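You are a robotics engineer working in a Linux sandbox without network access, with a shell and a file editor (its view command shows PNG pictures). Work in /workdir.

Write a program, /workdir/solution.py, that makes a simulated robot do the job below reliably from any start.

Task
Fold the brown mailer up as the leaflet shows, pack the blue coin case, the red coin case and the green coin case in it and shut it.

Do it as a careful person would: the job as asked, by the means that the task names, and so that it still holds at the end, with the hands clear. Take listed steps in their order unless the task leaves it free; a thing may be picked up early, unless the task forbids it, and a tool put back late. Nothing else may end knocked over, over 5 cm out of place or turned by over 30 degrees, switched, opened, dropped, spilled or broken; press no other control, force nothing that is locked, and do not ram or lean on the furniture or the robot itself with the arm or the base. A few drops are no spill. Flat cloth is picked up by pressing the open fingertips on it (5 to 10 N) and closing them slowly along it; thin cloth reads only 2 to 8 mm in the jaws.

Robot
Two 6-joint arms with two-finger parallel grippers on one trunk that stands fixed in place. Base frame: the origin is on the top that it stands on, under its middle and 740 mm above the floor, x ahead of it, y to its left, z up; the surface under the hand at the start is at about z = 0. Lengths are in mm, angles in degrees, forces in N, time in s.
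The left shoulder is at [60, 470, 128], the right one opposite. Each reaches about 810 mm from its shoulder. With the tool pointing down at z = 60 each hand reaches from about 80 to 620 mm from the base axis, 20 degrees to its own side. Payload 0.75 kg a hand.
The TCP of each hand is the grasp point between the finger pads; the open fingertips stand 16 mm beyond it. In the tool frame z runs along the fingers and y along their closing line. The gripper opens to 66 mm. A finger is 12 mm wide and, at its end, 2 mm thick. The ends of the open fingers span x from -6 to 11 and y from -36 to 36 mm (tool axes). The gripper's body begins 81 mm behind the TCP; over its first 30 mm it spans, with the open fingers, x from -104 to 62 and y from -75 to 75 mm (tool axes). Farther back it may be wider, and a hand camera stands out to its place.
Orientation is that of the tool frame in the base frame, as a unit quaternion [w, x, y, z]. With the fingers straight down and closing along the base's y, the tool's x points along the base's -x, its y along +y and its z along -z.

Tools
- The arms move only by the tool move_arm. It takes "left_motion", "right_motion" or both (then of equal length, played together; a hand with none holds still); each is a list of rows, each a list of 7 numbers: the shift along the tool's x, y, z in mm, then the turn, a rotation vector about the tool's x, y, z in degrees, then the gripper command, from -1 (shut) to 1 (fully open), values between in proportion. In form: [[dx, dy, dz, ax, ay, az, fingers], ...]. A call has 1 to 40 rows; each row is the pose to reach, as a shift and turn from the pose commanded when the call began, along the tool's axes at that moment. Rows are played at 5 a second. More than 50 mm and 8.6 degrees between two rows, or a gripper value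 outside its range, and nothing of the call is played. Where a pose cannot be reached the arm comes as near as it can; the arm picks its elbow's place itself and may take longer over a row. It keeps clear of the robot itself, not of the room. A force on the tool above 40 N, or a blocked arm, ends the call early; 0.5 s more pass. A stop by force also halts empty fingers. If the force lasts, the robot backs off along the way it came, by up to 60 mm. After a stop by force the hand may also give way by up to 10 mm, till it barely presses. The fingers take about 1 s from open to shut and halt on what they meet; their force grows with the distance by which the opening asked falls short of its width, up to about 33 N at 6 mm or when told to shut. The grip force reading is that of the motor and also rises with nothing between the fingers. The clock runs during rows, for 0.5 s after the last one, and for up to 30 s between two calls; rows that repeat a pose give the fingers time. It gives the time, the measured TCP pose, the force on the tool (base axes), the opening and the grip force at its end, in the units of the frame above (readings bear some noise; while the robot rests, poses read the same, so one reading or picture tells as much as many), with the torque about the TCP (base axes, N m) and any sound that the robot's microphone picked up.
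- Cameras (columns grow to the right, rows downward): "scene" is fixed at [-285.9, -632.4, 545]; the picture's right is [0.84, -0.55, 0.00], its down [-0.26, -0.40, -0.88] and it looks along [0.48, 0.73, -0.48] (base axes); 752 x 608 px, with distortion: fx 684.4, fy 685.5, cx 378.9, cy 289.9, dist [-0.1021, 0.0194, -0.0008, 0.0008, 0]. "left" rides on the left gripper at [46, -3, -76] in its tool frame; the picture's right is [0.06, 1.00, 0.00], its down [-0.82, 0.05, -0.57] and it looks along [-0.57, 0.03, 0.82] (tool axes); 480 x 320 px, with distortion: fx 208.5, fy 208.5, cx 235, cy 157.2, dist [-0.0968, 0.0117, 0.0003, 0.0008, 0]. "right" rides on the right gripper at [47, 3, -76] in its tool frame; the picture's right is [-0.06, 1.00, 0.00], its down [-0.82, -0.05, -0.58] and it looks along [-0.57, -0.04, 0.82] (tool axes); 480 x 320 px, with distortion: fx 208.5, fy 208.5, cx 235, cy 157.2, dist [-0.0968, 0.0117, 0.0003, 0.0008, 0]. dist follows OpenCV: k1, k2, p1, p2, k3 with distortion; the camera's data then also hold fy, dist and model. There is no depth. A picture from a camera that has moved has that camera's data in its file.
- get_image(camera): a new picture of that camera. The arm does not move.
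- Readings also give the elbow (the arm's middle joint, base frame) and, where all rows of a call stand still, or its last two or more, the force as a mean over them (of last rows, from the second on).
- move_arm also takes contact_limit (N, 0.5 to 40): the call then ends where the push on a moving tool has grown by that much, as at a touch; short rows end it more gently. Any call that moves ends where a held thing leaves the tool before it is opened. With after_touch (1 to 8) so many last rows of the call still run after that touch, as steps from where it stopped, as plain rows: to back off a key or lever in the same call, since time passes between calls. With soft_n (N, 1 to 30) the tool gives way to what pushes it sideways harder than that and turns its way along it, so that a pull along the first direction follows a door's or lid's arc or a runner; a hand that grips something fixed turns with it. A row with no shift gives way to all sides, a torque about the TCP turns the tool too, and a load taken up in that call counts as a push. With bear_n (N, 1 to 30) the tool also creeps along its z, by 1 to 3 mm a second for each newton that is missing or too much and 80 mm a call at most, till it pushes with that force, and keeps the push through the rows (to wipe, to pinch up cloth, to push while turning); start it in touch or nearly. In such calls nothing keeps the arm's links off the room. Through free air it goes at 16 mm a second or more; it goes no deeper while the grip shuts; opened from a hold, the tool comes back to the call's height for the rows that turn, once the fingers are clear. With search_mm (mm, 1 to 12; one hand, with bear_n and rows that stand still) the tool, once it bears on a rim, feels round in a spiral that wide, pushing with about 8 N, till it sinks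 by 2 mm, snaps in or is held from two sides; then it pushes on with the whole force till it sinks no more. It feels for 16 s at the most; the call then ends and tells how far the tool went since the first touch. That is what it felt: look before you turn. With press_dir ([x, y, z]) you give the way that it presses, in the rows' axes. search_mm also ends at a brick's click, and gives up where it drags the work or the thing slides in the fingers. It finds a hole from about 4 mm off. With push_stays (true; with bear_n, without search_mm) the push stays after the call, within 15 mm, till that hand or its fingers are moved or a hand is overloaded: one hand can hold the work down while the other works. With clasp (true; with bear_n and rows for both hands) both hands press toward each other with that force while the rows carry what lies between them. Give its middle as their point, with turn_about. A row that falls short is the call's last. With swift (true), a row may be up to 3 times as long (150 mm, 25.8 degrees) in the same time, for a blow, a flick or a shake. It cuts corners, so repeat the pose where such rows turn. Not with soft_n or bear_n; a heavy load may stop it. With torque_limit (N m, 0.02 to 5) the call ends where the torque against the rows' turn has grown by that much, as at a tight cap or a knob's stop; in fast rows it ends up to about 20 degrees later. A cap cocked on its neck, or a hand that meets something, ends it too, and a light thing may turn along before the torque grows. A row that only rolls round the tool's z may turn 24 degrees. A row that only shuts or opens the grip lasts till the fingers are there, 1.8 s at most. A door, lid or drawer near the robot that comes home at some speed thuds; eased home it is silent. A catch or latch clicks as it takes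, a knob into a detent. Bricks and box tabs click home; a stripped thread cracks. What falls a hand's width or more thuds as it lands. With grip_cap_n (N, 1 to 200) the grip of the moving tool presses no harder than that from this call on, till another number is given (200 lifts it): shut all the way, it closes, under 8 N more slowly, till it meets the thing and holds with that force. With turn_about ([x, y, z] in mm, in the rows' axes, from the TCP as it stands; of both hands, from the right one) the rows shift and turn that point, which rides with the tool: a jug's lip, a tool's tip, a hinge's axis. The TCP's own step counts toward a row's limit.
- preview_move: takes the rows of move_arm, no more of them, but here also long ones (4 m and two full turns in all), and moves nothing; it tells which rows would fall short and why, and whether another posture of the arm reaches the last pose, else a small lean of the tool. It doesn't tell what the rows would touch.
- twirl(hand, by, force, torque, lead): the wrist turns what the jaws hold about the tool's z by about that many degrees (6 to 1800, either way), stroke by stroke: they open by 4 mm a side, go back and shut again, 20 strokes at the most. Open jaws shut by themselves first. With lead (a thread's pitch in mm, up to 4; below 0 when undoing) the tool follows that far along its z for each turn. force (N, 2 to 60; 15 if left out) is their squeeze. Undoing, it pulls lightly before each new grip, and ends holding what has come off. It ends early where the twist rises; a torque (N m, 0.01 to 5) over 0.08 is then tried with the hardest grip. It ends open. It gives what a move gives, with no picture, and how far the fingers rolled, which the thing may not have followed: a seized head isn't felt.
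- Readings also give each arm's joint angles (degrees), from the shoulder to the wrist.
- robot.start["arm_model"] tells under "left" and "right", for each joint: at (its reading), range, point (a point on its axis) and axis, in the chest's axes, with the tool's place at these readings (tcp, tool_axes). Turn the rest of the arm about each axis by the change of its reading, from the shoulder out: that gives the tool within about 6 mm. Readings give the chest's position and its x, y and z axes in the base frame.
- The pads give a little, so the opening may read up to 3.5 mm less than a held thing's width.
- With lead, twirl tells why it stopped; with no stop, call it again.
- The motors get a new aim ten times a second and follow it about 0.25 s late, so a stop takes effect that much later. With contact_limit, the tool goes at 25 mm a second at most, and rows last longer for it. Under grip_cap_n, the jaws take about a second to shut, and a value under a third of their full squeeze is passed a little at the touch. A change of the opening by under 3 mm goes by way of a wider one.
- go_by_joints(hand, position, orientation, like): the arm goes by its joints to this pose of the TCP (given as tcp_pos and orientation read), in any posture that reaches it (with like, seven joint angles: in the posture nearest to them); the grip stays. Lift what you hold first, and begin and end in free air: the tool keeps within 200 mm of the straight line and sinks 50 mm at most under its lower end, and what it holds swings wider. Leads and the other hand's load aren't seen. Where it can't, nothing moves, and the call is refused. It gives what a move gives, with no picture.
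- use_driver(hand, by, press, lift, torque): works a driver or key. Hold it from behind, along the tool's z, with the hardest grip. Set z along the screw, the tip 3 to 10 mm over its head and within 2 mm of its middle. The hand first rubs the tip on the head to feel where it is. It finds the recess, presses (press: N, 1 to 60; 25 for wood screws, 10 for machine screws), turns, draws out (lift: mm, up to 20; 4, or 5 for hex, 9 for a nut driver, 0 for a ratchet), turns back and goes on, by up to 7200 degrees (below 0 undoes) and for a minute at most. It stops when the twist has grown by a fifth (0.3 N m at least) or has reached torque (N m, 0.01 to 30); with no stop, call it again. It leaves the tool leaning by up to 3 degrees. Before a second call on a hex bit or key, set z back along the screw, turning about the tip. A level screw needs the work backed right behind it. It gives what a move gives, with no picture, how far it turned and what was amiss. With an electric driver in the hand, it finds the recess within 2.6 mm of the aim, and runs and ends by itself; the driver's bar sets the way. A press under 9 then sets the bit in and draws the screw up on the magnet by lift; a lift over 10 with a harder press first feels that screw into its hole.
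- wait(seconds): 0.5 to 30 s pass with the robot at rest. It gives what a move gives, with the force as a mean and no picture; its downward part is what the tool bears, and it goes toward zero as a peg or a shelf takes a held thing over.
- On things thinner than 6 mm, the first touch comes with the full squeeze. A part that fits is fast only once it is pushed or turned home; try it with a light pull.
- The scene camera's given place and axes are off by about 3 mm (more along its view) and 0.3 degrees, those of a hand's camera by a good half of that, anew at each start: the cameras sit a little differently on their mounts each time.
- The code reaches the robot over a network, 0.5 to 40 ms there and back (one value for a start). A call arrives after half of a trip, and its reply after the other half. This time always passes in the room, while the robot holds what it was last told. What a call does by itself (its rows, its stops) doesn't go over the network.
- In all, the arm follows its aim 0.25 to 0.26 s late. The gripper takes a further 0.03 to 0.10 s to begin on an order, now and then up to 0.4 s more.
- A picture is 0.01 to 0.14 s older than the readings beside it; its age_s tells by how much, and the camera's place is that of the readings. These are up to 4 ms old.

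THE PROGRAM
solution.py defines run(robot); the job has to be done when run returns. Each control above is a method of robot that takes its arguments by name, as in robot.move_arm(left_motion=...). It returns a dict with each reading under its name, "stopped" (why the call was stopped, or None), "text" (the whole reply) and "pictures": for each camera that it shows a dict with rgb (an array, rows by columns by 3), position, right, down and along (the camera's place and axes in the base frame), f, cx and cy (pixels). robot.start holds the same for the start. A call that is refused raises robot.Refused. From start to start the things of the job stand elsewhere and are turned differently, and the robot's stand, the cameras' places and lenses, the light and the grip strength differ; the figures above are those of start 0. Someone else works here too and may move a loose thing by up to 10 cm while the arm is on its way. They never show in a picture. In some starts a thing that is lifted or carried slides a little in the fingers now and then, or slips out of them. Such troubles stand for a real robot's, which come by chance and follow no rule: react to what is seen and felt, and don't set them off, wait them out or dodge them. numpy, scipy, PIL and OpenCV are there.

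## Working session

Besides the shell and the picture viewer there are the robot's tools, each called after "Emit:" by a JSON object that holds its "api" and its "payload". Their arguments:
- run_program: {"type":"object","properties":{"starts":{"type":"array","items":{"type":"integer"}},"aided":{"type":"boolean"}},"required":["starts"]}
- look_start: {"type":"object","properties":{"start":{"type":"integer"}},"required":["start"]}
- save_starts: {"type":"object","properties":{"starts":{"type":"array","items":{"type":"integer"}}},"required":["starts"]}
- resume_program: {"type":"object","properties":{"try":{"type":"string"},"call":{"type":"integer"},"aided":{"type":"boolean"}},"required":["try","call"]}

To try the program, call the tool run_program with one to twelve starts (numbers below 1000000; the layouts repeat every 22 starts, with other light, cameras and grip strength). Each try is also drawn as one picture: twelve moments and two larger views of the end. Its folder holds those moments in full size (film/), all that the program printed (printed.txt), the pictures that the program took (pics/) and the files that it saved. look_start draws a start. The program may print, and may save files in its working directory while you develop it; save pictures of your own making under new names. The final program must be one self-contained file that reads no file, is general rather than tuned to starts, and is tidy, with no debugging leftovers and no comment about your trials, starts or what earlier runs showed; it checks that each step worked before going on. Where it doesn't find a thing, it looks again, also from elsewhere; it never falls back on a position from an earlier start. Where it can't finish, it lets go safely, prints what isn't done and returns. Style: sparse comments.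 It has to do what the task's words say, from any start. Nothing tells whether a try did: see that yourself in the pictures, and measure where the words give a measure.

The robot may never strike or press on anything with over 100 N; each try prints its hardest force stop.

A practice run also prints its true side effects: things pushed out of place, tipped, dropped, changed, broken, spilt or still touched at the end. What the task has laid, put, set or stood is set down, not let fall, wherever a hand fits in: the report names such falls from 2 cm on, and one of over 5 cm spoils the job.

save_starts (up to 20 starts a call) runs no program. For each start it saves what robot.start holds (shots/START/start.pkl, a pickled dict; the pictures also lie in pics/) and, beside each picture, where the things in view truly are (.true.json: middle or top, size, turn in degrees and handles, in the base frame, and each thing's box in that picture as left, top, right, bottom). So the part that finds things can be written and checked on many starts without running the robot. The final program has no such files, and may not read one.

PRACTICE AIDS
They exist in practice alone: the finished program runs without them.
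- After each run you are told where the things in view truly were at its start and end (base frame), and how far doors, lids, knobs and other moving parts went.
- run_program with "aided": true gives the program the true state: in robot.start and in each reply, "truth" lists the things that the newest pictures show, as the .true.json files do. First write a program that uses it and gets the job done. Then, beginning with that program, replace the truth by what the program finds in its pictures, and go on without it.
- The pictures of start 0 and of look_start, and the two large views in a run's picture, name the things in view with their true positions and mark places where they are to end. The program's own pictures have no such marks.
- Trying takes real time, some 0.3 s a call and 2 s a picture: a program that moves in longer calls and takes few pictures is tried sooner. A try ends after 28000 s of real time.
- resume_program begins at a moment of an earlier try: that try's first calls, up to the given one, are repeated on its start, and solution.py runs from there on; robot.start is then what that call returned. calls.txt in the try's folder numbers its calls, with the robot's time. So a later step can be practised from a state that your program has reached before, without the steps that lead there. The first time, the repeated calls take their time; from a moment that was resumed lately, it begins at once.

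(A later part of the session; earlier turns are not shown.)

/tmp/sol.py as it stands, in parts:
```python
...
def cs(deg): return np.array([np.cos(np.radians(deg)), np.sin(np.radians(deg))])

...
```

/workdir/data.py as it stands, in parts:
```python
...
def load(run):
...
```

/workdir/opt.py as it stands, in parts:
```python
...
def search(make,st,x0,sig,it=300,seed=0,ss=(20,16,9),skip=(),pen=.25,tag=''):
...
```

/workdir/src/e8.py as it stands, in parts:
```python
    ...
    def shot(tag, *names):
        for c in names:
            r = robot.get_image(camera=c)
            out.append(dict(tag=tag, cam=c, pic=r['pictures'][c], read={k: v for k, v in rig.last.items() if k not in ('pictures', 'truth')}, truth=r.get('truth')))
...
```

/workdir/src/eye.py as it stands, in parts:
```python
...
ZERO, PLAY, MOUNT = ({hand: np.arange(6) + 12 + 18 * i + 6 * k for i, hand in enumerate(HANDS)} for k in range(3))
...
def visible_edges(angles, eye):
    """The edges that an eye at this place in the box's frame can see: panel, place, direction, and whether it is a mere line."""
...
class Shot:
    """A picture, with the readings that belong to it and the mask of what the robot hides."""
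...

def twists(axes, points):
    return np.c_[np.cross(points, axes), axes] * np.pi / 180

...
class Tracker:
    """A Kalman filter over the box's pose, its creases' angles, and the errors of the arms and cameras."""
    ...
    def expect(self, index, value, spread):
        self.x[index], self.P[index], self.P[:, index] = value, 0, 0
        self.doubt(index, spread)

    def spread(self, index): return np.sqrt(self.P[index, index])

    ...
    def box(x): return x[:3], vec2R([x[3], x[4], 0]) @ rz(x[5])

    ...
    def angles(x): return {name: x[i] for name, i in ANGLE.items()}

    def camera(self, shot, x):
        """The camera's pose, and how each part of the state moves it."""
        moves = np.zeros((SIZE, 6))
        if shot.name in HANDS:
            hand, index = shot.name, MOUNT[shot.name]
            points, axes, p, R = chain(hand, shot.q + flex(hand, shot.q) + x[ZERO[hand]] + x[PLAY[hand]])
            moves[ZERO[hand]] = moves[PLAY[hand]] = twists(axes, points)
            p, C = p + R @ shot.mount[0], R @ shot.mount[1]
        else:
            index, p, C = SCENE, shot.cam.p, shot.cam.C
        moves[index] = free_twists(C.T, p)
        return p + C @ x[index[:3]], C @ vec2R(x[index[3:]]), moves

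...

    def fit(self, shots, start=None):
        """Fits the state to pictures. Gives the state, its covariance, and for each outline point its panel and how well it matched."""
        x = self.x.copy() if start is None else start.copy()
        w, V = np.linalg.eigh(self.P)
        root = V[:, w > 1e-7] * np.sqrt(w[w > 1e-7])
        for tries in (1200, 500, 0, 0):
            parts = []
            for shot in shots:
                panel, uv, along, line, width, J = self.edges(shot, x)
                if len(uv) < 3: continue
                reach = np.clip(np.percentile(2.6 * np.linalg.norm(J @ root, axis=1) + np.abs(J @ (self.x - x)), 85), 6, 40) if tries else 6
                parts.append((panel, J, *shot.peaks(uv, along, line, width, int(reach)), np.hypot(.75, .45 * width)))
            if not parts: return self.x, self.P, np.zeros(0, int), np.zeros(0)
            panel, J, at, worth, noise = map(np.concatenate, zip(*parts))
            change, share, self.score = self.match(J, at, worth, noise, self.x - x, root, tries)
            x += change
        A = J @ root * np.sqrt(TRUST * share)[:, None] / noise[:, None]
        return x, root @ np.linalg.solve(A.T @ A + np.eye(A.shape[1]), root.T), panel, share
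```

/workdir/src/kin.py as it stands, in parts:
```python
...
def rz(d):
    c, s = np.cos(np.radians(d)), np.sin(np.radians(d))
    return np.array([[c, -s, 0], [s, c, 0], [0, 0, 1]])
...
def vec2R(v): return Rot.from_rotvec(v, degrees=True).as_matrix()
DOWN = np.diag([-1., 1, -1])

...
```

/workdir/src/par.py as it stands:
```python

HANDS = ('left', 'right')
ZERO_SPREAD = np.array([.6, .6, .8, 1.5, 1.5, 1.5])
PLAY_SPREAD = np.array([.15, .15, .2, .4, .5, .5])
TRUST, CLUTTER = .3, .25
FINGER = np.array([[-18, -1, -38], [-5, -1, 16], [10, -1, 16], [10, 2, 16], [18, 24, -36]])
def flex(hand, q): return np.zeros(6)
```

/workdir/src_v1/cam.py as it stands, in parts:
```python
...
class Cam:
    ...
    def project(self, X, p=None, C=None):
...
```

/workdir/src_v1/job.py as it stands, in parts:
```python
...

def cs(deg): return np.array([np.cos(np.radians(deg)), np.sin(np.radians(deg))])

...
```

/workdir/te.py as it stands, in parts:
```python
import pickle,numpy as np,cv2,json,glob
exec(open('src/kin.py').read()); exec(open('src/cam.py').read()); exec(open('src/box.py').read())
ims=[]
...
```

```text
truly, at the start (base frame, mm): brown mailer middle [106.0, 166.0, 2.0], turned -75.0 degrees; blue coin case middle [59.0, -151.0, 12.0], turned -88.0 degrees; brown mailer inside top [109.0, 167.0, 3.0], turned -75.0 degrees; red coin case middle [144.0, -153.0, 12.0], turned -96.0 degrees; green coin case middle [229.0, -154.0, 12.0], turned -85.0 degrees; brown mailer lid middle [268.0, 208.0, 2.0], turned to -0.0 degrees (shut 90.0, open 0.0); brown mailer tuck flap middle [344.0, 228.0, 2.0], turned to -0.0 degrees (shut 90.0, open 0.0); brown mailer right lid wing middle [294.0, 109.0, 2.0], turned to 0.0 degrees (shut 90.0, open 0.0); brown tray middle [460.0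, -230.0, 15.0], turned -90.0 degrees; red cloth middle [432.0, 130.0, 10.0], its own corners [[387.0, 323.0, 1.0], [374.0, -62.0, 1.0], [503.0, -63.0, 1.0], [478.0, 325.0, 2.0]], 41% lying open; brown mailer right inner wall middle [152.0, -14.0, 2.0], turned to 0.0 degrees (shut 90.0, open 0.0); brown mailer back wall middle [187.0, 188.0, 2.0], turned to -0.0 degrees (shut 90.0, open 0.0); brown mailer right back ear middle [215.0, 77.0, 2.0], turned to 0.0 degrees (shut 90.0, open 0.0); grey goods tray middle [144.0, -153.0, 6.0], turned -91.0 degrees; brown mailer left lid wing middle [242.0, 309.0, 2.0], turned to 0.0 degrees (shut 90.0, open 0.0); brown mailer right wall top middle [144.0, 16.0, 2.0], turned to 0.0 degrees (shut 90.0, open 0.0)
truly, at the end (base frame, mm): brown mailer middle [106.0, 166.0, 2.0], turned -75.0 degrees; blue coin case middle [59.0, -151.0, 12.0], turned -88.0 degrees; brown mailer inside top [109.0, 167.0, 3.0], turned -75.0 degrees; red coin case middle [144.0, -153.0, 12.0], turned -96.0 degrees; green coin case middle [229.0, -154.0, 12.0], turned -85.0 degrees; grey goods tray middle [144.0, -153.0, 6.0], turned -91.0 degrees; brown mailer left lid wing middle [242.0, 309.0, 2.0], turned to 0.0 degrees (shut 90.0, open 0.0); brown mailer right inner wall middle [152.0, -14.0, 2.0], turned to 0.0 degrees (shut 90.0, open 0.0); brown mailer left back ear middle [157.0, 298.0, 2.0], turned to 0.0 degrees (shut 90.0, open 0.0); brown mailer right wall top middle [144.0, 16.0, 2.0], turned to 0.0 degrees (shut 90.0, open 0.0); brown mailer lid middle [268.0, 208.0, 2.0], turned to -0.0 degrees (shut 90.0, open 0.0); brown mailer back wall middle [187.0, 188.0, 2.0], turned to -0.0 degrees (shut 90.0, open 0.0); brown mailer tuck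 flap middle [344.0, 228.0, 2.0], turned to -0.0 degrees (shut 90.0, open 0.0); brown mailer left outer wall middle [75.0, 285.0, 2.0], turned to -0.0 degrees (shut 90.0, open 0.0); brown mailer left wall top middle [67.0, 316.0, 2.0], turned to 0.0 degrees (shut 90.0, open 0.0); brown mailer right outer wall middle [136.0, 48.0, 2.0], turned to -0.0 degrees (shut 90.0, open 0.0)
truly, parts that move: brown mailer lid turns from 90 (shut) to 0 (open) degrees: -0 at the start, -0 to -0 on the way, -0 at the end; brown mailer tuck flap turns from 90 (shut) to 0 (open) degrees: -0 at the start, -0 to -0 on the way, -0 at the end; brown mailer right lid wing turns from 90 (shut) to 0 (open) degrees: 0 at the start, 0 to 0 on the way, 0 at the end; brown mailer right inner wall turns from 90 (shut) to 0 (open) degrees: 0 at the start, 0 to 0 on the way, 0 at the end; brown mailer back wall turns from 90 (shut) to 0 (open) degrees: -0 at the start, -0 to -0 on the way, -0 at the end; brown mailer right back ear turns from 90 (shut) to 0 (open) degrees: 0 at the start, 0 to 0 on the way, 0 at the end; brown mailer left lid wing turns from 90 (shut) to 0 (open) degrees: 0 at the start, 0 to 0 on the way, 0 at the end; brown mailer right wall top turns from 90 (shut) to 0 (open) degrees: 0 at the start, 0 to 0 on the way, 0 at the end

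start 10: the program ran to its end; ended at 22 s after 16 calls; force stops 0; side effects: none; picture: runs/050_start10/film.png
truly, at the start (base frame, mm): brown mailer middle [60.0, 206.0, 2.0], turned -62.0 degrees; blue coin case middle [221.0, -246.0, 12.0], turned 7.0 degrees; brown mailer inside top [64.0, 208.0, 3.0], turned -62.0 degrees; red coin case middle [215.0, -161.0, 12.0], turned -1.0 degrees; green coin case middle [209.0, -76.0, 12.0], turned 10.0 degrees; full nickel tube middle [415.0, 412.0, 42.0], turned 90.0 degrees; red cloth middle [432.0, 130.0, 10.0], its own corners [[387.0, 323.0, 1.0], [374.0, -63.0, 1.0], [503.0, -63.0, 1.0], [478.0, 325.0, 2.0]], 41% lying open; grey goods tray middle [215.0, -161.0, 6.0], turned 4.0 degrees; brown mailer tuck flap middle [278.0, 321.0, 2.0], turned to -0.0 degrees (shut 90.0, open 0.0); leaflet middle [612.0, 141.0, 133.0], turned -88.0 degrees; brown mailer right lid wing middle [257.0, 193.0, 2.0], turned to 0.0 degrees (shut 90.0, open 0.0); white push cap middle [350.0, 412.0, 7.0], turned 90.0 degrees; brown tray middle [460.0, -230.0, 15.0], turned -90.0 degrees; full nickel tube middle [415.0, 475.0, 42.0], turned 90.0 degrees; brown mailer lid middle [208.0, 284.0, 2.0], turned to -0.0 degrees (shut 90.0, open 0.0); white push cap middle [350.0, 475.0, 7.0], turned 90.0 degrees
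truly, at the end (base frame, mm): brown mailer middle [60.0, 206.0, 2.0], turned -62.0 degrees; blue coin case middle [221.0, -246.0, 12.0], turned 7.0 degrees; brown mailer inside top [64.0, 208.0, 3.0], turned -62.0 degrees; red coin case middle [215.0, -161.0, 12.0], turned -1.0 degrees; green coin case middle [209.0, -76.0, 12.0], turned 10.0 degrees; grey goods tray middle [215.0, -161.0, 6.0], turned 4.0 degrees; brown mailer tuck flap middle [278.0, 321.0, 2.0], turned to -0.0 degrees (shut 90.0, open 0.0); brown mailer lid middle [208.0, 284.0, 2.0], turned to -0.0 degrees (shut 90.0, open 0.0); brown mailer left lid wing middle [161.0, 376.0, 2.0], turned to 0.0 degrees (shut 90.0, open 0.0); white push cap middle [350.0, 412.0, 7.0], turned 90.0 degrees; brown mailer back wall middle [135.0, 245.0, 2.0], turned to -0.0 degrees (shut 90.0, open 0.0); brown mailer right lid wing middle [257.0, 193.0, 2.0], turned to 0.0 degrees (shut 90.0, open 0.0); brown mailer right inner wall middle [147.0, 41.0, 2.0], turned to 0.0 degrees (shut 90.0, open 0.0); brown mailer left back ear middle [80.0, 346.0, 2.0], turned to 0.0 degrees (shut 90.0, open 0.0); white push cap middle [350.0, 475.0, 7.0], turned 90.0 degrees; brown mailer right wall top middle [132.0, 69.0, 2.0], turned to 0.0 degrees (shut 90.0, open 0.0)
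truly, parts that move: brown mailer tuck flap turns from 90 (shut) to 0 (open) degrees: -0 at the start, -0 to -0 on the way, -0 at the end; brown mailer right lid wing turns from 90 (shut) to 0 (open) degrees: 0 at the start, 0 to 0 on the way, 0 at the end; brown mailer lid turns from 90 (shut) to 0 (open) degrees: -0 at the start, -0 to -0 on the way, -0 at the end; brown mailer back wall turns from 90 (shut) to 0 (open) degrees: -0 at the start, -0 to -0 on the way, -0 at the end; brown mailer left back ear turns from 90 (shut) to 0 (open) degrees: 0 at the start, 0 to 0 on the way, 0 at the end; brown mailer left outer wall turns from 90 (shut) to 0 (open) degrees: -0 at the start, -0 to -0 on the way, -0 at the end; brown mailer right back ear turns from 90 (shut) to 0 (open) degrees: 0 at the start, 0 to 0 on the way, 0 at the end; brown mailer front wall turns from 90 (shut) to 0 (open) degrees: 0 at the start, 0 to 0 on the way, 0 at the end

start 12: the program ran to its end; ended at 22 s after 16 calls; force stops 0; side effects: none; picture: runs/050_start12/film.png
truly, at the start (base frame, mm): brown mailer middle [90.0, 258.0, 2.0], turned -64.0 degrees; blue coin case middle [56.0, -153.0, 12.0], turned -89.0 degrees; brown mailer inside top [94.0, 259.0, 3.0], turned -64.0 degrees; green coin case middle [226.0, -160.0, 12.0], turned -86.0 degrees; full nickel tube middle [415.0, 513.0, 42.0], turned 90.0 degrees; brown mailer right inner wall middle [172.0, 90.0, 2.0], turned to 0.0 degrees (shut 90.0, open 0.0); full nickel tube middle [415.0, 575.0, 42.0], turned 90.0 degrees; white push cap middle [350.0, 513.0, 7.0], turned 90.0 degrees; brown mailer right wall top middle [158.0, 118.0, 2.0], turned to 0.0 degrees (shut 90.0, open 0.0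); brown mailer tuck flap middle [312.0, 366.0, 2.0], turned to -0.0 degrees (shut 90.0, open 0.0); brown mailer right back ear middle [215.0, 191.0, 2.0], turned to 0.0 degrees (shut 90.0, open 0.0); oak tube rack middle [490.0, 575.0, 18.0], turned -90.0 degrees; brown mailer right outer wall middle [144.0, 147.0, 2.0], turned to -0.0 degrees (shut 90.0, open 0.0); white push cap middle [350.0, 575.0, 7.0], turned 90.0 degrees; full nickel tube middle [415.0, 638.0, 42.0], turned 90.0 degrees; red cloth middle [432.0, 230.0, 10.0], its own corners [[387.0, 423.0, 1.0], [374.0, 38.0, 1.0], [503.0, 37.0, 1.0], [478.0, 425.0, 2.0]], 41% lying open
truly, at the end (base frame, mm): brown mailer middle [90.0, 258.0, 2.0], turned -64.0 degrees; blue coin case middle [56.0, -153.0, 12.0], turned -89.0 degrees; brown mailer inside top [94.0, 259.0, 3.0], turned -64.0 degrees; red coin case middle [141.0, -156.0, 12.0], turned -97.0 degrees; green coin case middle [226.0, -160.0, 12.0], turned -86.0 degrees; grey goods tray middle [141.0, -156.0, 6.0], turned -92.0 degrees; yellow plug middle [202.0, -356.0, 6.0], turned 0.0 degrees; brown mailer lid middle [241.0, 331.0, 2.0], turned to -0.0 degrees (shut 90.0, open 0.0); brown mailer back wall middle [166.0, 295.0, 2.0], turned to -0.0 degrees (shut 90.0, open 0.0); yellow plug middle [248.0, -356.0, 6.0], turned 0.0 degrees; brown mailer tuck flap middle [312.0, 366.0, 2.0], turned to -0.0 degrees (shut 90.0, open 0.0); brown mailer left lid wing middle [196.0, 424.0, 2.0], turned to 0.0 degrees (shut 90.0, open 0.0); brown mailer right lid wing middle [287.0, 239.0, 2.0], turned to 0.0 degrees (shut 90.0, open 0.0); brown mailer left back ear middle [115.0, 397.0, 2.0], turned to 0.0 degrees (shut 90.0, open 0.0); brown mailer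 right back ear middle [215.0, 191.0, 2.0], turned to 0.0 degrees (shut 90.0, open 0.0); brown mailer left outer wall middle [37.0, 368.0, 2.0], turned to -0.0 degrees (shut 90.0, open 0.0)
truly, parts that move: brown mailer right inner wall turns from 90 (shut) to 0 (open) degrees: 0 at the start, 0 to 0 on the way, 0 at the end; brown mailer right wall top turns from 90 (shut) to 0 (open) degrees: 0 at the start, 0 to 0 on the way, 0 at the end; brown mailer tuck flap turns from 90 (shut) to 0 (open) degrees: -0 at the start, -0 to -0 on the way, -0 at the end; brown mailer right back ear turns from 90 (shut) to 0 (open) degrees: 0 at the start, 0 to 0 on the way, 0 at the end; brown mailer right outer wall turns from 90 (shut) to 0 (open) degrees: -0 at the start, -0 to -0 on the way, -0 at the end; brown mailer lid turns from 90 (shut) to 0 (open) degrees: -0 at the start, -0 to -0 on the way, -0 at the end; brown mailer front wall turns from 90 (shut) to 0 (open) degrees: 0 at the start, 0 to 0 on the way, 0 at the end; brown mailer back wall turns from 90 (shut) to 0 (open) degrees: -0 at the start, -0 to -0 on the way, -0 at the end

start 13: the program ran to its end; ended at 21 s after 16 calls; force stops 0; side effects: none; picture: runs/050_start13/film.png
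truly, at the start (base frame, mm): brown mailer middle [93.0, 196.0, 2.0], turned -73.0 degrees; blue coin case middle [211.0, -319.0, 12.0], turned 55.0 degrees; brown mailer inside top [96.0, 197.0, 3.0], turned -73.0 degrees; red coin case middle [144.0, -266.0, 12.0], turned 47.0 degrees; green coin case middle [78.0, -213.0, 12.0], turned 58.0 degrees; red cloth middle [432.0, 130.0, 10.0], its own corners [[387.0, 323.0, 1.0], [374.0, -62.0, 1.0], [503.0, -63.0, 1.0], [478.0, 325.0, 2.0]], 41% lying open; brown mailer right lid wing middle [284.0, 147.0, 2.0], turned to 0.0 degrees (shut 90.0, open 0.0); brown mailer right back ear middle [205.0, 111.0, 2.0], turned to 0.0 degrees (shut 90.0, open 0.0); leaflet middle [607.0, 104.0, 133.0], turned -90.0 degrees; brown tray middle [460.0, -230.0, 15.0], turned -90.0 degrees; brown mailer tuck flap middle [329.0, 268.0, 2.0], turned to -0.0 degrees (shut 90.0, open 0.0); brown mailer lid middle [253.0, 245.0, 2.0], turned to -0.0 degrees (shut 90.0, open 0.0); brown mailer right inner wall middle [147.0, 18.0, 2.0], turned to 0.0 degrees (shut 90.0, open 0.0); brown mailer right wall top middle [138.0, 48.0, 2.0], turned to 0.0 degrees (shut 90.0, open 0.0); brown mailer right outer wall middle [128.0, 79.0, 2.0], turned to -0.0 degrees (shut 90.0, open 0.0); brown mailer back wall middle [174.0, 221.0, 2.0], turned to -0.0 degrees (shut 90.0, open 0.0)
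truly, at the end (base frame, mm): brown mailer middle [93.0, 196.0, 2.0], turned -73.0 degrees; blue coin case middle [211.0, -319.0, 12.0], turned 55.0 degrees; brown mailer inside top [96.0, 197.0, 3.0], turned -73.0 degrees; red coin case middle [144.0, -266.0, 12.0], turned 47.0 degrees; green coin case middle [78.0, -213.0, 12.0], turned 58.0 degrees; grey goods tray middle [144.0, -266.0, 6.0], turned 52.0 degrees; brown mailer left lid wing middle [223.0, 344.0, 2.0], turned to 0.0 degrees (shut 90.0, open 0.0); brown mailer lid middle [253.0, 245.0, 2.0], turned to -0.0 degrees (shut 90.0, open 0.0); brown mailer left back ear middle [139.0, 330.0, 2.0], turned to 0.0 degrees (shut 90.0, open 0.0); brown mailer tuck flap middle [329.0, 268.0, 2.0], turned to -0.0 degrees (shut 90.0, open 0.0); white push cap middle [350.0, 413.0, 7.0], turned 90.0 degrees; brown mailer right inner wall middle [147.0, 18.0, 2.0], turned to 0.0 degrees (shut 90.0, open 0.0); brown mailer back wall middle [174.0, 221.0, 2.0], turned to -0.0 degrees (shut 90.0, open 0.0); full nickel tube middle [415.0, 413.0, 42.0], turned 90.0 degrees; white push cap middle [350.0, 475.0, 7.0], turned 90.0 degrees; brown mailer right wall top middle [138.0, 48.0, 2.0], turned to 0.0 degrees (shut 90.0, open 0.0)
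truly, parts that move: brown mailer right lid wing turns from 90 (shut) to 0 (open) degrees: 0 at the start, 0 to 0 on the way, 0 at the end; brown mailer right back ear turns from 90 (shut) to 0 (open) degrees: 0 at the start, 0 to 0 on the way, 0 at the end; brown mailer tuck flap turns from 90 (shut) to 0 (open) degrees: -0 at the start, -0 to -0 on the way, -0 at the end; brown mailer lid turns from 90 (shut) to 0 (open) degrees: -0 at the start, -0 to -0 on the way, -0 at the end; brown mailer right inner wall turns from 90 (shut) to 0 (open) degrees: 0 at the start, 0 to 0 on the way, 0 at the end; brown mailer right wall top turns from 90 (shut) to 0 (open) degrees: 0 at the start, 0 to 0 on the way, 0 at the end; brown mailer right outer wall turns from 90 (shut) to 0 (open) degrees: -0 at the start, -0 to -0 on the way, -0 at the end; brown mailer back wall turns from 90 (shut) to 0 (open) degrees: -0 at the start, -0 to -0 on the way, -0 at the end

start 14: the program ran to its end; ended at 21 s after 16 calls; force stops 0; side effects: none; picture: runs/050_start14/film.png
truly, at the start (base frame, mm): brown mailer middle [58.0, 242.0, 2.0], turned -54.0 degrees; blue coin case middle [213.0, -137.0, 12.0], turned 98.0 degrees; brown mailer inside top [61.0, 244.0, 3.0], turned -54.0 degrees; red coin case middle [128.0, -144.0, 12.0], turned 90.0 degrees; green coin case middle [44.0, -151.0, 12.0], turned 101.0 degrees; microphone middle [465.0, -480.0, 96.0], turned -90.0 degrees; ring light middle [465.0, -380.0, 126.0], turned -90.0 degrees; red plug middle [336.0, -479.0, 6.0], turned 0.0 degrees; red plug middle [290.0, -479.0, 6.0], turned 0.0 degrees; full nickel tube middle [415.0, 512.0, 42.0], turned 90.0 degrees; brown mailer tuck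 flap middle [258.0, 386.0, 2.0], turned to -0.0 degrees (shut 90.0, open 0.0); yellow lead middle [225.0, -482.0, 3.0]; white push cap middle [350.0, 512.0, 7.0], turned 90.0 degrees; full nickel tube middle [415.0, 575.0, 42.0], turned 90.0 degrees; brown mailer lid middle [194.0, 340.0, 2.0], turned to -0.0 degrees (shut 90.0, open 0.0); yellow plug middle [202.0, -356.0, 6.0], turned 0.0 degrees
truly, at the end (base frame, mm): brown mailer middle [58.0, 242.0, 2.0], turned -54.0 degrees; blue coin case middle [213.0, -137.0, 12.0], turned 98.0 degrees; brown mailer inside top [61.0, 244.0, 3.0], turned -54.0 degrees; red coin case middle [128.0, -144.0, 12.0], turned 90.0 degrees; green coin case middle [44.0, -151.0, 12.0], turned 101.0 degrees; grey goods tray middle [128.0, -144.0, 6.0], turned 95.0 degrees; yellow plug middle [202.0, -356.0, 6.0], turned 0.0 degrees; brown mailer lid middle [194.0, 340.0, 2.0], turned to -0.0 degrees (shut 90.0, open 0.0); yellow plug middle [248.0, -356.0, 6.0], turned 0.0 degrees; brown mailer tuck flap middle [258.0, 386.0, 2.0], turned to -0.0 degrees (shut 90.0, open 0.0); brown mailer right lid wing middle [255.0, 256.0, 2.0], turned to 0.0 degrees (shut 90.0, open 0.0); brown mailer back wall middle [127.0, 291.0, 2.0], turned to -0.0 degrees (shut 90.0, open 0.0); brown mailer right back ear middle [192.0, 198.0, 2.0], turned to 0.0 degrees (shut 90.0, open 0.0); brown mailer left lid wing middle [135.0, 424.0, 2.0], turned to 0.0 degrees (shut 90.0, open 0.0); brown mailer left back ear middle [59.0, 383.0, 2.0], turned to 0.0 degrees (shut 90.0, open 0.0); brown mailer right outer wall middle [129.0, 142.0, 2.0], turned to -0.0 degrees (shut 90.0, open 0.0)
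truly, parts that move: brown mailer tuck flap turns from 90 (shut) to 0 (open) degrees: -0 at the start, -0 to -0 on the way, -0 at the end; brown mailer lid turns from 90 (shut) to 0 (open) degrees: -0 at the start, -0 to -0 on the way, -0 at the end; brown mailer right lid wing turns from 90 (shut) to 0 (open) degrees: 0 at the start, 0 to 0 on the way, 0 at the end; brown mailer left lid wing turns from 90 (shut) to 0 (open) degrees: 0 at the start, 0 to 0 on the way, 0 at the end; brown mailer back wall turns from 90 (shut) to 0 (open) degrees: -0 at the start, -0 to -0 on the way, -0 at the end; brown mailer right outer wall turns from 90 (shut) to 0 (open) degrees: -0 at the start, -0 to -0 on the way, -0 at the end; brown mailer right back ear turns from 90 (shut) to 0 (open) degrees: 0 at the start, 0 to 0 on the way, 0 at the end; brown mailer front wall turns from 90 (shut) to 0 (open) degrees: 0 at the start, 0 to 0 on the way, 0 at the end

start 17: the program ran to its end; ended at 22 s after 16 calls; force stops 0; side effects: none; picture: runs/050_start17/film.png
truly, at the start (base frame, mm): brown mailer middle [136.0, 144.0, 2.0], turned -104.0 degrees; blue coin case middle [247.0, -248.0, 12.0], turned 97.0 degrees; brown mailer inside top [140.0, 143.0, 3.0], turned -104.0 degrees; red coin case middle [162.0, -253.0, 12.0], turned 89.0 degrees; green coin case middle [78.0, -258.0, 12.0], turned 100.0 degrees; brown mailer right lid wing middle [276.0, 4.0, 2.0], turned to -0.0 degrees (shut 90.0, open 0.0); brown mailer right back ear middle [190.0, 13.0, 2.0], turned to -0.0 degrees (shut 90.0, open 0.0); brown mailer lid middle [299.0, 105.0, 2.0], turned to 0.4 degrees (shut 90.0, open 0.0); brown mailer tuck flap middle [376.0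, 86.0, 3.0], turned to 0.1 degrees (shut 90.0, open 0.0); brown mailer back wall middle [219.0, 124.0, 2.0], turned to 0.2 degrees (shut 90.0, open 0.0); red cloth middle [432.0, 80.0, 10.0], its own corners [[387.0, 273.0, 1.0], [374.0, -112.0, 1.0], [503.0, -113.0, 1.0], [478.0, 275.0, 2.0]], 41% lying open; brown mailer right outer wall middle [108.0, 25.0, 2.0], turned to 0.0 degrees (shut 90.0, open 0.0); brown mailer right wall top middle [100.0, -7.0, 2.0], turned to -0.0 degrees (shut 90.0, open 0.0); brown mailer right inner wall middle [93.0, -37.0, 2.0], turned to -0.0 degrees (shut 90.0, open 0.0); brown mailer left lid wing middle [324.0, 205.0, 2.0], turned to -0.0 degrees (shut 90.0, open 0.0); brown mailer left back ear middle [244.0, 236.0, 2.0], turned to -0.0 degrees (shut 90.0, open 0.0)
truly, at the end (base frame, mm): brown mailer middle [136.0, 144.0, 2.0], turned -104.0 degrees; blue coin case middle [247.0, -248.0, 12.0], turned 97.0 degrees; brown mailer inside top [140.0, 143.0, 3.0], turned -104.0 degrees; red coin case middle [162.0, -253.0, 12.0], turned 89.0 degrees; green coin case middle [78.0, -258.0, 12.0], turned 100.0 degrees; grey goods tray middle [162.0, -253.0, 6.0], turned 94.0 degrees; brown mailer right inner wall middle [93.0, -37.0, 2.0], turned to -0.0 degrees (shut 90.0, open 0.0); brown mailer left inner wall middle [180.0, 325.0, 2.0], turned to 0.0 degrees (shut 90.0, open 0.0); brown mailer left wall top middle [173.0, 295.0, 2.0], turned to 0.0 degrees (shut 90.0, open 0.0); brown mailer right wall top middle [100.0, -7.0, 2.0], turned to -0.0 degrees (shut 90.0, open 0.0); brown mailer left outer wall middle [165.0, 263.0, 2.0], turned to -0.0 degrees (shut 90.0, open 0.0); brown mailer left back ear middle [244.0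, 236.0, 2.0], turned to -0.0 degrees (shut 90.0, open 0.0); white push cap middle [350.0, 363.0, 7.0], turned 90.0 degrees; brown mailer right back ear middle [190.0, 13.0, 2.0], turned to -0.0 degrees (shut 90.0, open 0.0); full nickel tube middle [415.0, 363.0, 42.0], turned 90.0 degrees; white push cap middle [350.0, 425.0, 7.0], turned 90.0 degrees
truly, parts that move: brown mailer right lid wing turns from 90 (shut) to 0 (open) degrees: -0 at the start, -0 to -0 on the way, -0 at the end; brown mailer right back ear turns from 90 (shut) to 0 (open) degrees: -0 at the start, -0 to -0 on the way, -0 at the end; brown mailer lid turns from 90 (shut) to 0 (open) degrees: 0.4 at the start, 0.4 to 0.4 on the way, 0.4 at the end; brown mailer tuck flap turns from 90 (shut) to 0 (open) degrees: 0.1 at the start, 0.1 to 0.1 on the way, 0.1 at the end; brown mailer back wall turns from 90 (shut) to 0 (open) degrees: 0.2 at the start, 0.2 to 0.2 on the way, 0.2 at the end; brown mailer right outer wall turns from 90 (shut) to 0 (open) degrees: 0 at the start, 0 to 0 on the way, 0 at the end; brown mailer right wall top turns from 90 (shut) to 0 (open) degrees: -0 at the start, -0 to -0 on the way, -0 at the end; brown mailer right inner wall turns from 90 (shut) to 0 (open) degrees: -0 at the start, -0 to -0 on the way, -0 at the end
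```

```bash
cd /workdir && cat sheet.py && cat > s1.py <<'E'
import pickle,sys,glob,cv2,numpy as np
from sheet import sheet
ims=[]
for n in sys.argv[1].split(','):
    for d in pickle.load(open(f'runs/050_start{n}/survey.pkl','rb')):
        if d['cam']!='scene' and d['tag'] in sys.argv[2]:
            im=np.array(d['pic']['rgb']).copy(); cv2.putText(im,f"{n} {d['tag']}",(4,16),0,.6,(255,255,0),2); ims.append(im)
k=int(sys.argv[3]); ims+=[ims[0]*0]*(-len(ims)%k)
cv2.imwrite('v/a.png',np.vstack([np.hstack(ims[i:i+k]) for i in range(0,len(ims),k)])[...,::-1])
E
python3 s1.py 3,14 ABCDEFG 4
```

```text
import cv2,numpy as np
def sheet(ims,cols,out='/workdir/v/a.png',sc=1.,labels=None):
    ims=[cv2.resize(np.ascontiguousarray(i),None,fx=sc,fy=sc,interpolation=cv2.INTER_AREA if sc<1 else cv2.INTER_CUBIC) for i in ims]
    h=max(i.shape[0] for i in ims); w=max(i.shape[1] for i in ims); W=np.zeros((h*-(-len(ims)//cols),w*cols,3),np.uint8)
    for k,i in enumerate(ims):
        if labels: cv2.putText(i,str(labels[k]),(3,i.shape[0]-6),0,.45,(0,255,255),1)
        W[k//cols*h:k//cols*h+i.shape[0],k%cols*w:k%cols*w+i.shape[1]]=i
    cv2.imwrite(out,W[...,::-1])
```

View /workdir/v/a.png

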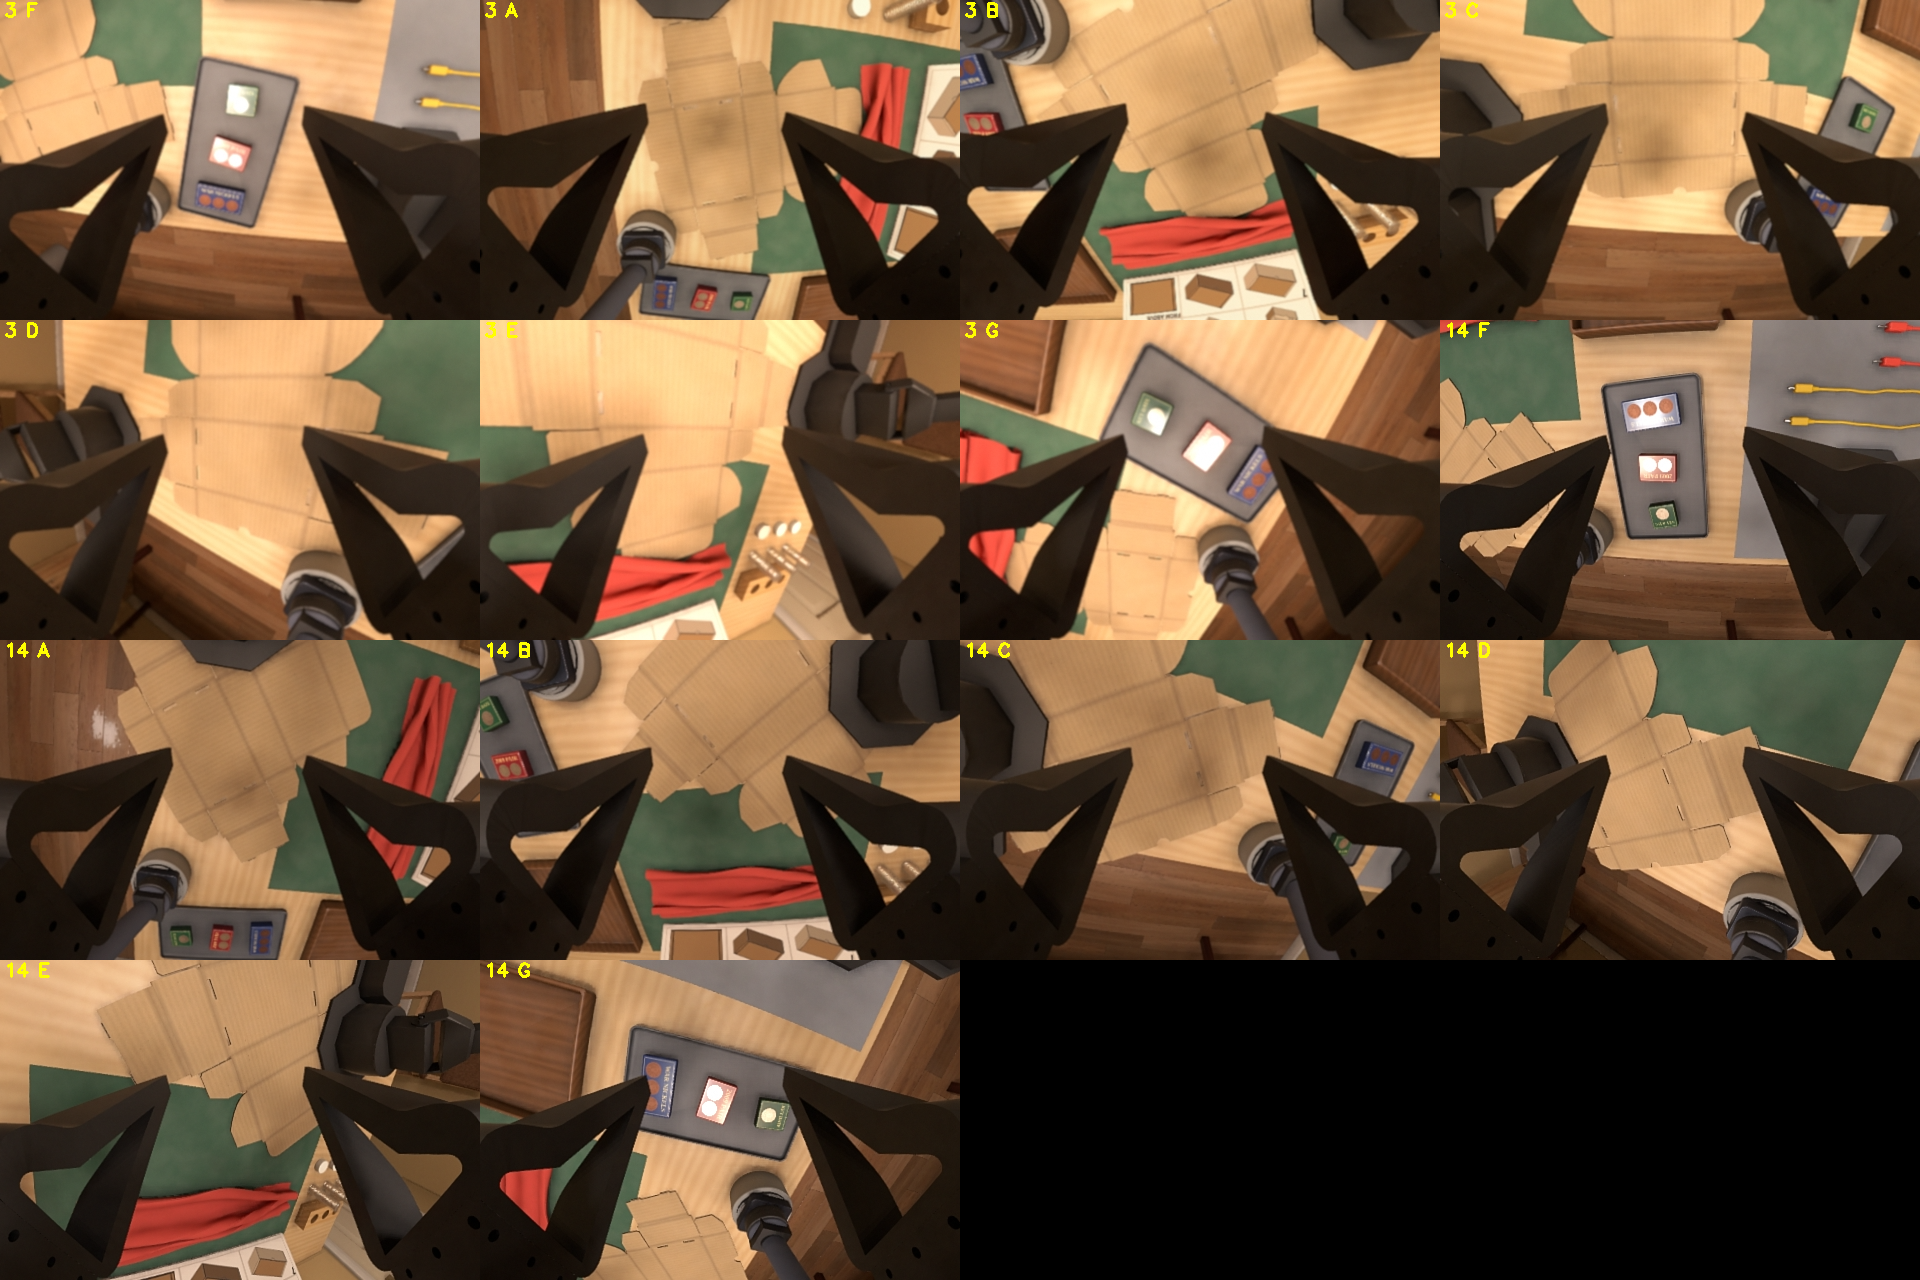

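```bash
cd /workdir && python3 - <<'E'
s=open('src/eye.py').read()
s=s.replace("shot.q + flex(hand, shot.q) + x[ZERO[hand]]","shot.q + x[ZERO[hand]]")
s=s.replace('''def twists(axes, points):''','''    def evidence(self):
        """For twelve directions, how much more of an edge lies near each pixel than is usual thereabouts."""
        slopes = [cv2.Sobel(self.tone, -1, *d) / 8 for d in ((1, 0), (0, 1))]
        maps = []
        for c, s in cs(np.arange(0, 180, 15)).T:
            stroke = cv2.line(np.zeros((13, 13), np.float32), *[(int(round(6 + k * c)), int(round(6 + k * s))) for k in (-6, 6)], 1)
            power = (cv2.filter2D(slopes[1] * c - slopes[0] * s, -1, stroke / stroke.sum()) ** 2).sum(2) * self.free
            near = cv2.dilate(power / (power + .016 ** 2), cv2.getStructuringElement(cv2.MORPH_ELLIPSE, (7, 7)))
            usual = cv2.blur(near * self.free, (45, 45)) / (cv2.blur(self.free, (45, 45)) + 1e-3)
            maps.append(np.pad((near - usual) * self.free, 1))
        return np.array(maps)

def twists(axes, points):''')
s=s.replace('''    def fit(self, shots, start=None):''','''    def search(self, shot, reach, turn, count=5):
        """The likeliest places of the box within this reach and turn of the supposed one."""
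        p, C, _ = self.camera(shot, self.x)
        origin, B = self.box(self.x)
        _, point, along, _ = visible_edges(self.angles(self.x), (p - origin) @ B)
        point, along = (v[::max(1, len(v) // 130)] for v in (point, along))
        maps, middle = shot.evidence(), point.mean(0) * [1, 1, 0]
        steps = np.arange(-reach, reach + 1, 6.)
        shifts = np.array([(a, b, 0) for a in steps for b in steps]) + origin + B @ middle
        found = []
        for yaw in self.x[5] + np.arange(-turn, turn + 1, 3.):
            X = shifts[:, None] + (point - middle) @ rz(yaw).T
            uv = shot.cam.project(X, p, C)
            d = shot.cam.project(X + along @ rz(yaw).T, p, C) - uv
            cell = np.clip(np.round(uv + 1), 0, [shot.cam.w + 1, shot.cam.h + 1]).astype(int)
            score = maps[np.round(np.arctan2(d[..., 1], d[..., 0]) * 12 / np.pi).astype(int) % 12, cell[..., 1], cell[..., 0]].sum(1)
            found += [(score[i], *(shifts[i] - rz(yaw) @ middle)[:2], yaw) for i in np.argsort(-score)[:12]]
        places = []
        for _, *place in sorted(found, reverse=True):
            if all((np.abs(np.subtract(place, other)) > [13, 13, 7]).any() for other in places): places.append(place)
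        return places[:count]

    def fit(self, shots, start=None):''')
open('src/eye.py','w').write(s)
s=open('src/par.py').read()
s=s.replace("[.6, .6, .8, 1.5, 1.5, 1.5]","[.8, .5, .7, 1.6, 1.3, 2.8]").replace("[.15, .15, .2, .4, .5, .5]","[.1, .07, .13, .12, .2, .15]").replace("def flex(hand, q): return np.zeros(6)\n","")
open('src/par.py','w').write(s)
s=open('src/kin.py').read()
s=s.replace("DOWN = np.diag([-1., 1, -1])","def cs(deg): return np.array([np.cos(np.radians(deg)), np.sin(np.radians(deg))])")
open('src/kin.py','w').write(s)
E
grep -n "DOWN" src/*.py *.py | head -3
cat > s2.py <<'E'
from tv import *
import copy
PL=[0,1,5]
ims=[];labs=[]
for n in sys.argv[1].split(','):
    D={(d['tag'] if d['cam']!='scene' else 'S'):d for d in pickle.load(open(f'runs/050_start{n}/survey.pkl','rb'))}
    m=[t for d in D.values() for t in d['truth'] or [] if t['name']=='brown mailer'][0]; true=np.array([*m['centre'][:2],(m['yaw']+270)%360-180])
    T=Tracker(); T.x[PL]=90,200,5; S={k:Shot(d['cam'],d['pic'],d['read']) for k,d in D.items()}
    t0=time.time(); C=T.search(S['A'],130,60); t1=time.time(); res=[]
    for c in C:
        T.expect(PL,c,[8,8,4]); x,P,panel,share=T.fit([S['A']]); res.append((T.score,x,P,share))
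    print(n,'true',true,'cands',np.array(C[0])-true,[round(r[0]) for r in res],[round(r[3].mean(),2) for r in res],f'{t1-t0:.1f}s {time.time()-t1:.1f}s')
    _,T.x,T.P,_=max(res,key=lambda r:r[0]); line=f'   A {T.x[PL]-true}'
    for k in 'SBCDE':
        for h in HANDS: T.expect(PLAY[h],0,PLAY_SPREAD)
        T.x,T.P,panel,share=T.fit([S[k]]); line+=f' {k} {T.x[PL]-true} {len(share)}/{share.mean():.2f}'
    print(line); print('      L',T.x[ZERO['left']],T.x[MOUNT['left']][:3],'R',T.x[ZERO['right']],T.x[MOUNT['right']][:3],'sd',T.spread(PL))
E
OMP_NUM_THREADS=1 python3 s2.py 0,1,2,3,4,8,9,10,12,13,14,17
```

```text
src/e1.py:23:    r=gj('right',[300,-250,250],DOWN); print(r['text'])
src/e1.py:24:    gj('left',[200,200,220],DOWN)
src/e1.py:26:        go('left',p,ry(25)@DOWN); pic('left')
0 true [119. 211.  21.] cands [-41.6   3.8  -1. ] [59, 62, 32, 59, 31] [np.float64(0.63), np.float64(0.63), np.float64(0.34), np.float64(0.62), np.float64(0.34)] 1.8s 0.5s
   A [-12.1   5.4   2.5] S [-8.8  2.1  1. ] 176/0.66 B [-6.4  2.2  1. ] 168/0.63 C [-5.4  1.7  0.9] 159/0.66 D [-5.2  2.1  0.9] 163/0.72 E [-5.3  1.8  0.9] 213/0.66
      L [ 1.3  0.3  0.1 -3.7 -0.3  2.8] [0.8 0.4 0.3] R [ 0.   0.   0.   2.  -0.4  1.1] [0.2 0.3 0.5] sd [2.3 1.5 0.3]
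1 true [ 56. 194. -18.] cands [  5.9 -20.    5. ] [57, 55, 29, 28, 30] [np.float64(0.64), np.float64(0.63), np.float64(0.35), np.float64(0.34), np.float64(0.39)] 1.7s 0.5s
   A [ -2.3 -12.2   5.1] S [-2.1 -9.3  0.8] 142/0.56 B [-7.4 -6.6  1. ] 186/0.63 C [-6.8 -4.7  1. ] 158/0.68 D [-8.1 -2.8  0.9] 165/0.64 E [-8.3 -1.9  0.8] 158/0.66
      L [-0.4 -0.  -0.4  0.1  2.9 -5.7] [ 0.2  0.9 -0.3] R [-1.1 -0.2  0.6  3.4  1.8 -1.1] [-0.2  0.  -1.3] sd [2.2 1.7 0.3]
2 true [107. 254.  26.] cands [  8.6 -13.4   0. ] [62, 36, 31, 63, 31] [np.float64(0.62), np.float64(0.38), np.float64(0.36), np.float64(0.63), np.float64(0.38)] 1.7s 0.5s
   A [-4.  -5.2 -3. ] S [-7.1 -2.5 -0.3] 184/0.63 B [-7.3 -3.  -0.2] 171/0.63 C [-7.4 -3.5 -0.2] 164/0.65 D [-5.2 -3.2  0. ] 161/0.72 E [-4.6 -2.5  0.1] 200/0.67
      L [-0.9 -0.2  0.1  2.2  1.6  0. ] [ 1.3  0.7 -0.6] R [ 1.4  0.5  0.6 -3.7 -0.7  1.7] [-0.8 -0.7  0.6] sd [2.4 1.5 0.3]
3 true [122. 155.  11.] cands [-16.3   4.2   3. ] [64, 33, 59, 29, 31] [np.float64(0.65), np.float64(0.35), np.float64(0.61), np.float64(0.35), np.float64(0.34)] 1.8s 0.4s
   A [-7.1  8.4  2.9] S [-5.6  5.2  0.8] 225/0.66 B [-2.5  4.   0.7] 178/0.63 C [-2.6  3.6  0.7] 165/0.65 D [-3.   3.7  0.6] 166/0.62 E [-3.2  3.3  0.6] 193/0.59
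      L [ 0.9  0.3 -0.1 -2.8  0.1 -0.8] [0.5 1.2 0.5] R [-0.1 -0.2  0.1  2.1 -0.8 -4.5] [ 0.7  0.7 -0. ] sd [2.2 1.6 0.2]
4 true [ 29. 206.  11.] cands [-19.3   7.2   3. ] [72, 69, 29, 32, 29] [np.float64(0.67), np.float64(0.66), np.float64(0.37), np.float64(0.39), np.float64(0.29)] 1.6s 0.4s
   A [-6.3  2.6  3.6] S [-6.2  1.9  0.6] 175/0.61 B [-3.6  2.5  0.5] 158/0.66 C [-0.4  2.7  0.4] 156/0.71 D [0.2 1.9 0.4] 175/0.66 E [0.4 0.9 0.4] 165/0.63
      L [ 1.2  0.4 -0.3 -2.8 -1.  -1.3] [0.8 0.7 0.8] R [ 0.6  0.2  0.1 -0.7 -1.4  0.1] [1.3 0.2 0.8] sd [2.2 1.6 0.3]
8 true [ 64. 169. -19.] cands [-13.2   3.6   0. ] [57, 32, 56, 24, 53] [np.float64(0.64), np.float64(0.37), np.float64(0.61), np.float64(0.32), np.float64(0.6)] 1.6s 0.4s
   A [-7.6  2.9 -0.2] S [-6.9  0.5  0.3] 187/0.57 B [-4.8  1.4  0.3] 182/0.59 C [-3.1  1.3  0.2] 174/0.61 D [-3.1  2.1  0.2] 178/0.62 E [-2.6  2.2  0.3] 163/0.63
      L [ 0.3  0.2  0.3 -1.1  0.   1.2] [-0.5  0.6  1.5] R [-0.2 -0.1  0.3  1.   0.  -0.9] [ 0.4 -0.  -0.3] sd [2.3 1.7 0.3]
9 true [106. 166.  15.] cands [-19.   -4.6  -4. ] [67, 34, 69, 66, 68] [np.float64(0.65), np.float64(0.38), np.float64(0.67), np.float64(0.67), np.float64(0.66)] 1.6s 0.5s
   A [-12.    6.6  -3.3] S [-8.6  5.  -0.5] 161/0.65 B [-6.7  3.8 -0.5] 168/0.68 C [-6.7  2.8 -0.5] 155/0.65 D [-6.4  1.6 -0.5] 146/0.66 E [-5.8  1.4 -0.5] 190/0.67
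      L [ 0.6  0.1 -0.1 -0.7  0.8  2.9] [ 1.   1.2 -0.3] R [ 0.8  0.2 -0.  -0.6 -0.8 -1.9] [ 0.3 -1.4 -0.6] sd [2.4 1.6 0.3]
10 true [ 60. 206.  28.] cands [-10.4  -7.4  -2. ] [74, 71, 36, 35, 37] [np.float64(0.65), np.float64(0.65), np.float64(0.39), np.float64(0.38), np.float64(0.39)] 1.7s 0.5s
   A [-10.8  -1.8  -1.1] S [-9.1 -0.2 -0.6] 193/0.61 B [-6.9  0.2 -0.7] 160/0.66 C [-7.   0.1 -0.6] 149/0.67 D [-5.5  1.4 -0.5] 164/0.64 E [-4.2  1.7 -0.2] 182/0.64
      L [-0.5  0.1  0.3 -0.1  1.5 -0.2] [0.9 1.3 2.2] R [ 0.2 -0.3 -0.2  1.7 -1.   0.9] [0.2 0.6 0.6] sd [2.3 1.6 0.3]
12 true [ 90. 258.  26.] cands [ 6.4  8.7 -3. ] [64, 36, 63, 35, 63] [np.float64(0.66), np.float64(0.37), np.float64(0.65), np.float64(0.38), np.float64(0.67)] 1.6s 0.4s
   A [ 3.5  5.8 -3.2] S [ 2.4  5.  -2.6] 16/0.19 B [ 2.5  4.4 -2.3] 162/0.62 C [ 2.   1.2 -1. ] 162/0.65 D [ 3.3  3.9 -0.5] 158/0.64 E [3.8 3.7 0.2] 182/0.65
      L [-0.6 -0.1  0.2  0.8 -0.6  2.4] [0.3 1.6 0.9] R [-0.7 -0.8 -0.3  3.6 -1.7  1.4] [ 0.8  0.9 -0.6] sd [2.5 1.8 0.5]
13 true [ 93. 196.  17.] cands [-15.6 -11.2   3. ] [64, 63, 33, 34, 33] [np.float64(0.62), np.float64(0.62), np.float64(0.37), np.float64(0.37), np.float64(0.38)] 1.6s 0.4s
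   A [-12.3  -2.2   4.2] S [-10.8  -1.9   0.6] 144/0.62 B [-9.9 -0.9  0.6] 165/0.65 C [-8.7 -0.4  0.6] 149/0.63 D [-7.9  0.3  0.7] 157/0.64 E [-9.   0.9  0.5] 200/0.62
      L [ 0.6  0.2  0.2 -2.   1.1 -3.6] [0.6 0.4 0.2] R [ 0.4 -0.2  0.1  0.1  1.2  1.6] [-0.9  0.8 -0.2] sd [2.4 1.6 0.3]
14 true [ 58. 242.  36.] cands [-1.2 -9.3 -7. ] [67, 35, 31, 68, 65] [np.float64(0.63), np.float64(0.36), np.float64(0.38), np.float64(0.63), np.float64(0.63)] 1.6s 0.5s
   A [-2.   3.9 -6.5] S [-2.2  2.2 -1.1] 119/0.52 B [-3.2  2.4 -1. ] 160/0.61 C [-3.3  1.3 -0.9] 152/0.64 D [-2.4  2.6 -0.8] 166/0.68 E [-2.   2.7 -0.6] 170/0.66
      L [-0.6 -0.2  0.4  1.   1.4  5.1] [-0.1  0.6 -0.4] R [ 0.  -0.3  0.1  0.7  0.1 -2. ] [ 0.2  0.5 -0.1] sd [2.5 1.7 0.4]
17 true [136. 144. -14.] cands [3.9 6.  1. ] [60, 61, 36, 33, 22] [np.float64(0.65), np.float64(0.66), np.float64(0.38), np.float64(0.43), np.float64(0.27)] 1.6s 0.4s
   A [-0.3 -3.4  1.6] S [-1.4 -3.3  0.7] 167/0.69 B [-1.8 -3.1  0.7] 189/0.70 C [-1.6 -2.5  0.7] 165/0.65 D [-0.7 -1.4  0.7] 165/0.67 E [-0.5 -1.   0.7] 187/0.69
      L [-0.4 -0.  -0.1  0.6  0.2 -1.1] [0.2 0.4 0.8] R [ 0.2 -0.3  0.6 -1.1  0.5  1.7] [ 0.4 -0.3 -1.3] sd [2.2 1.6 0.3]
```

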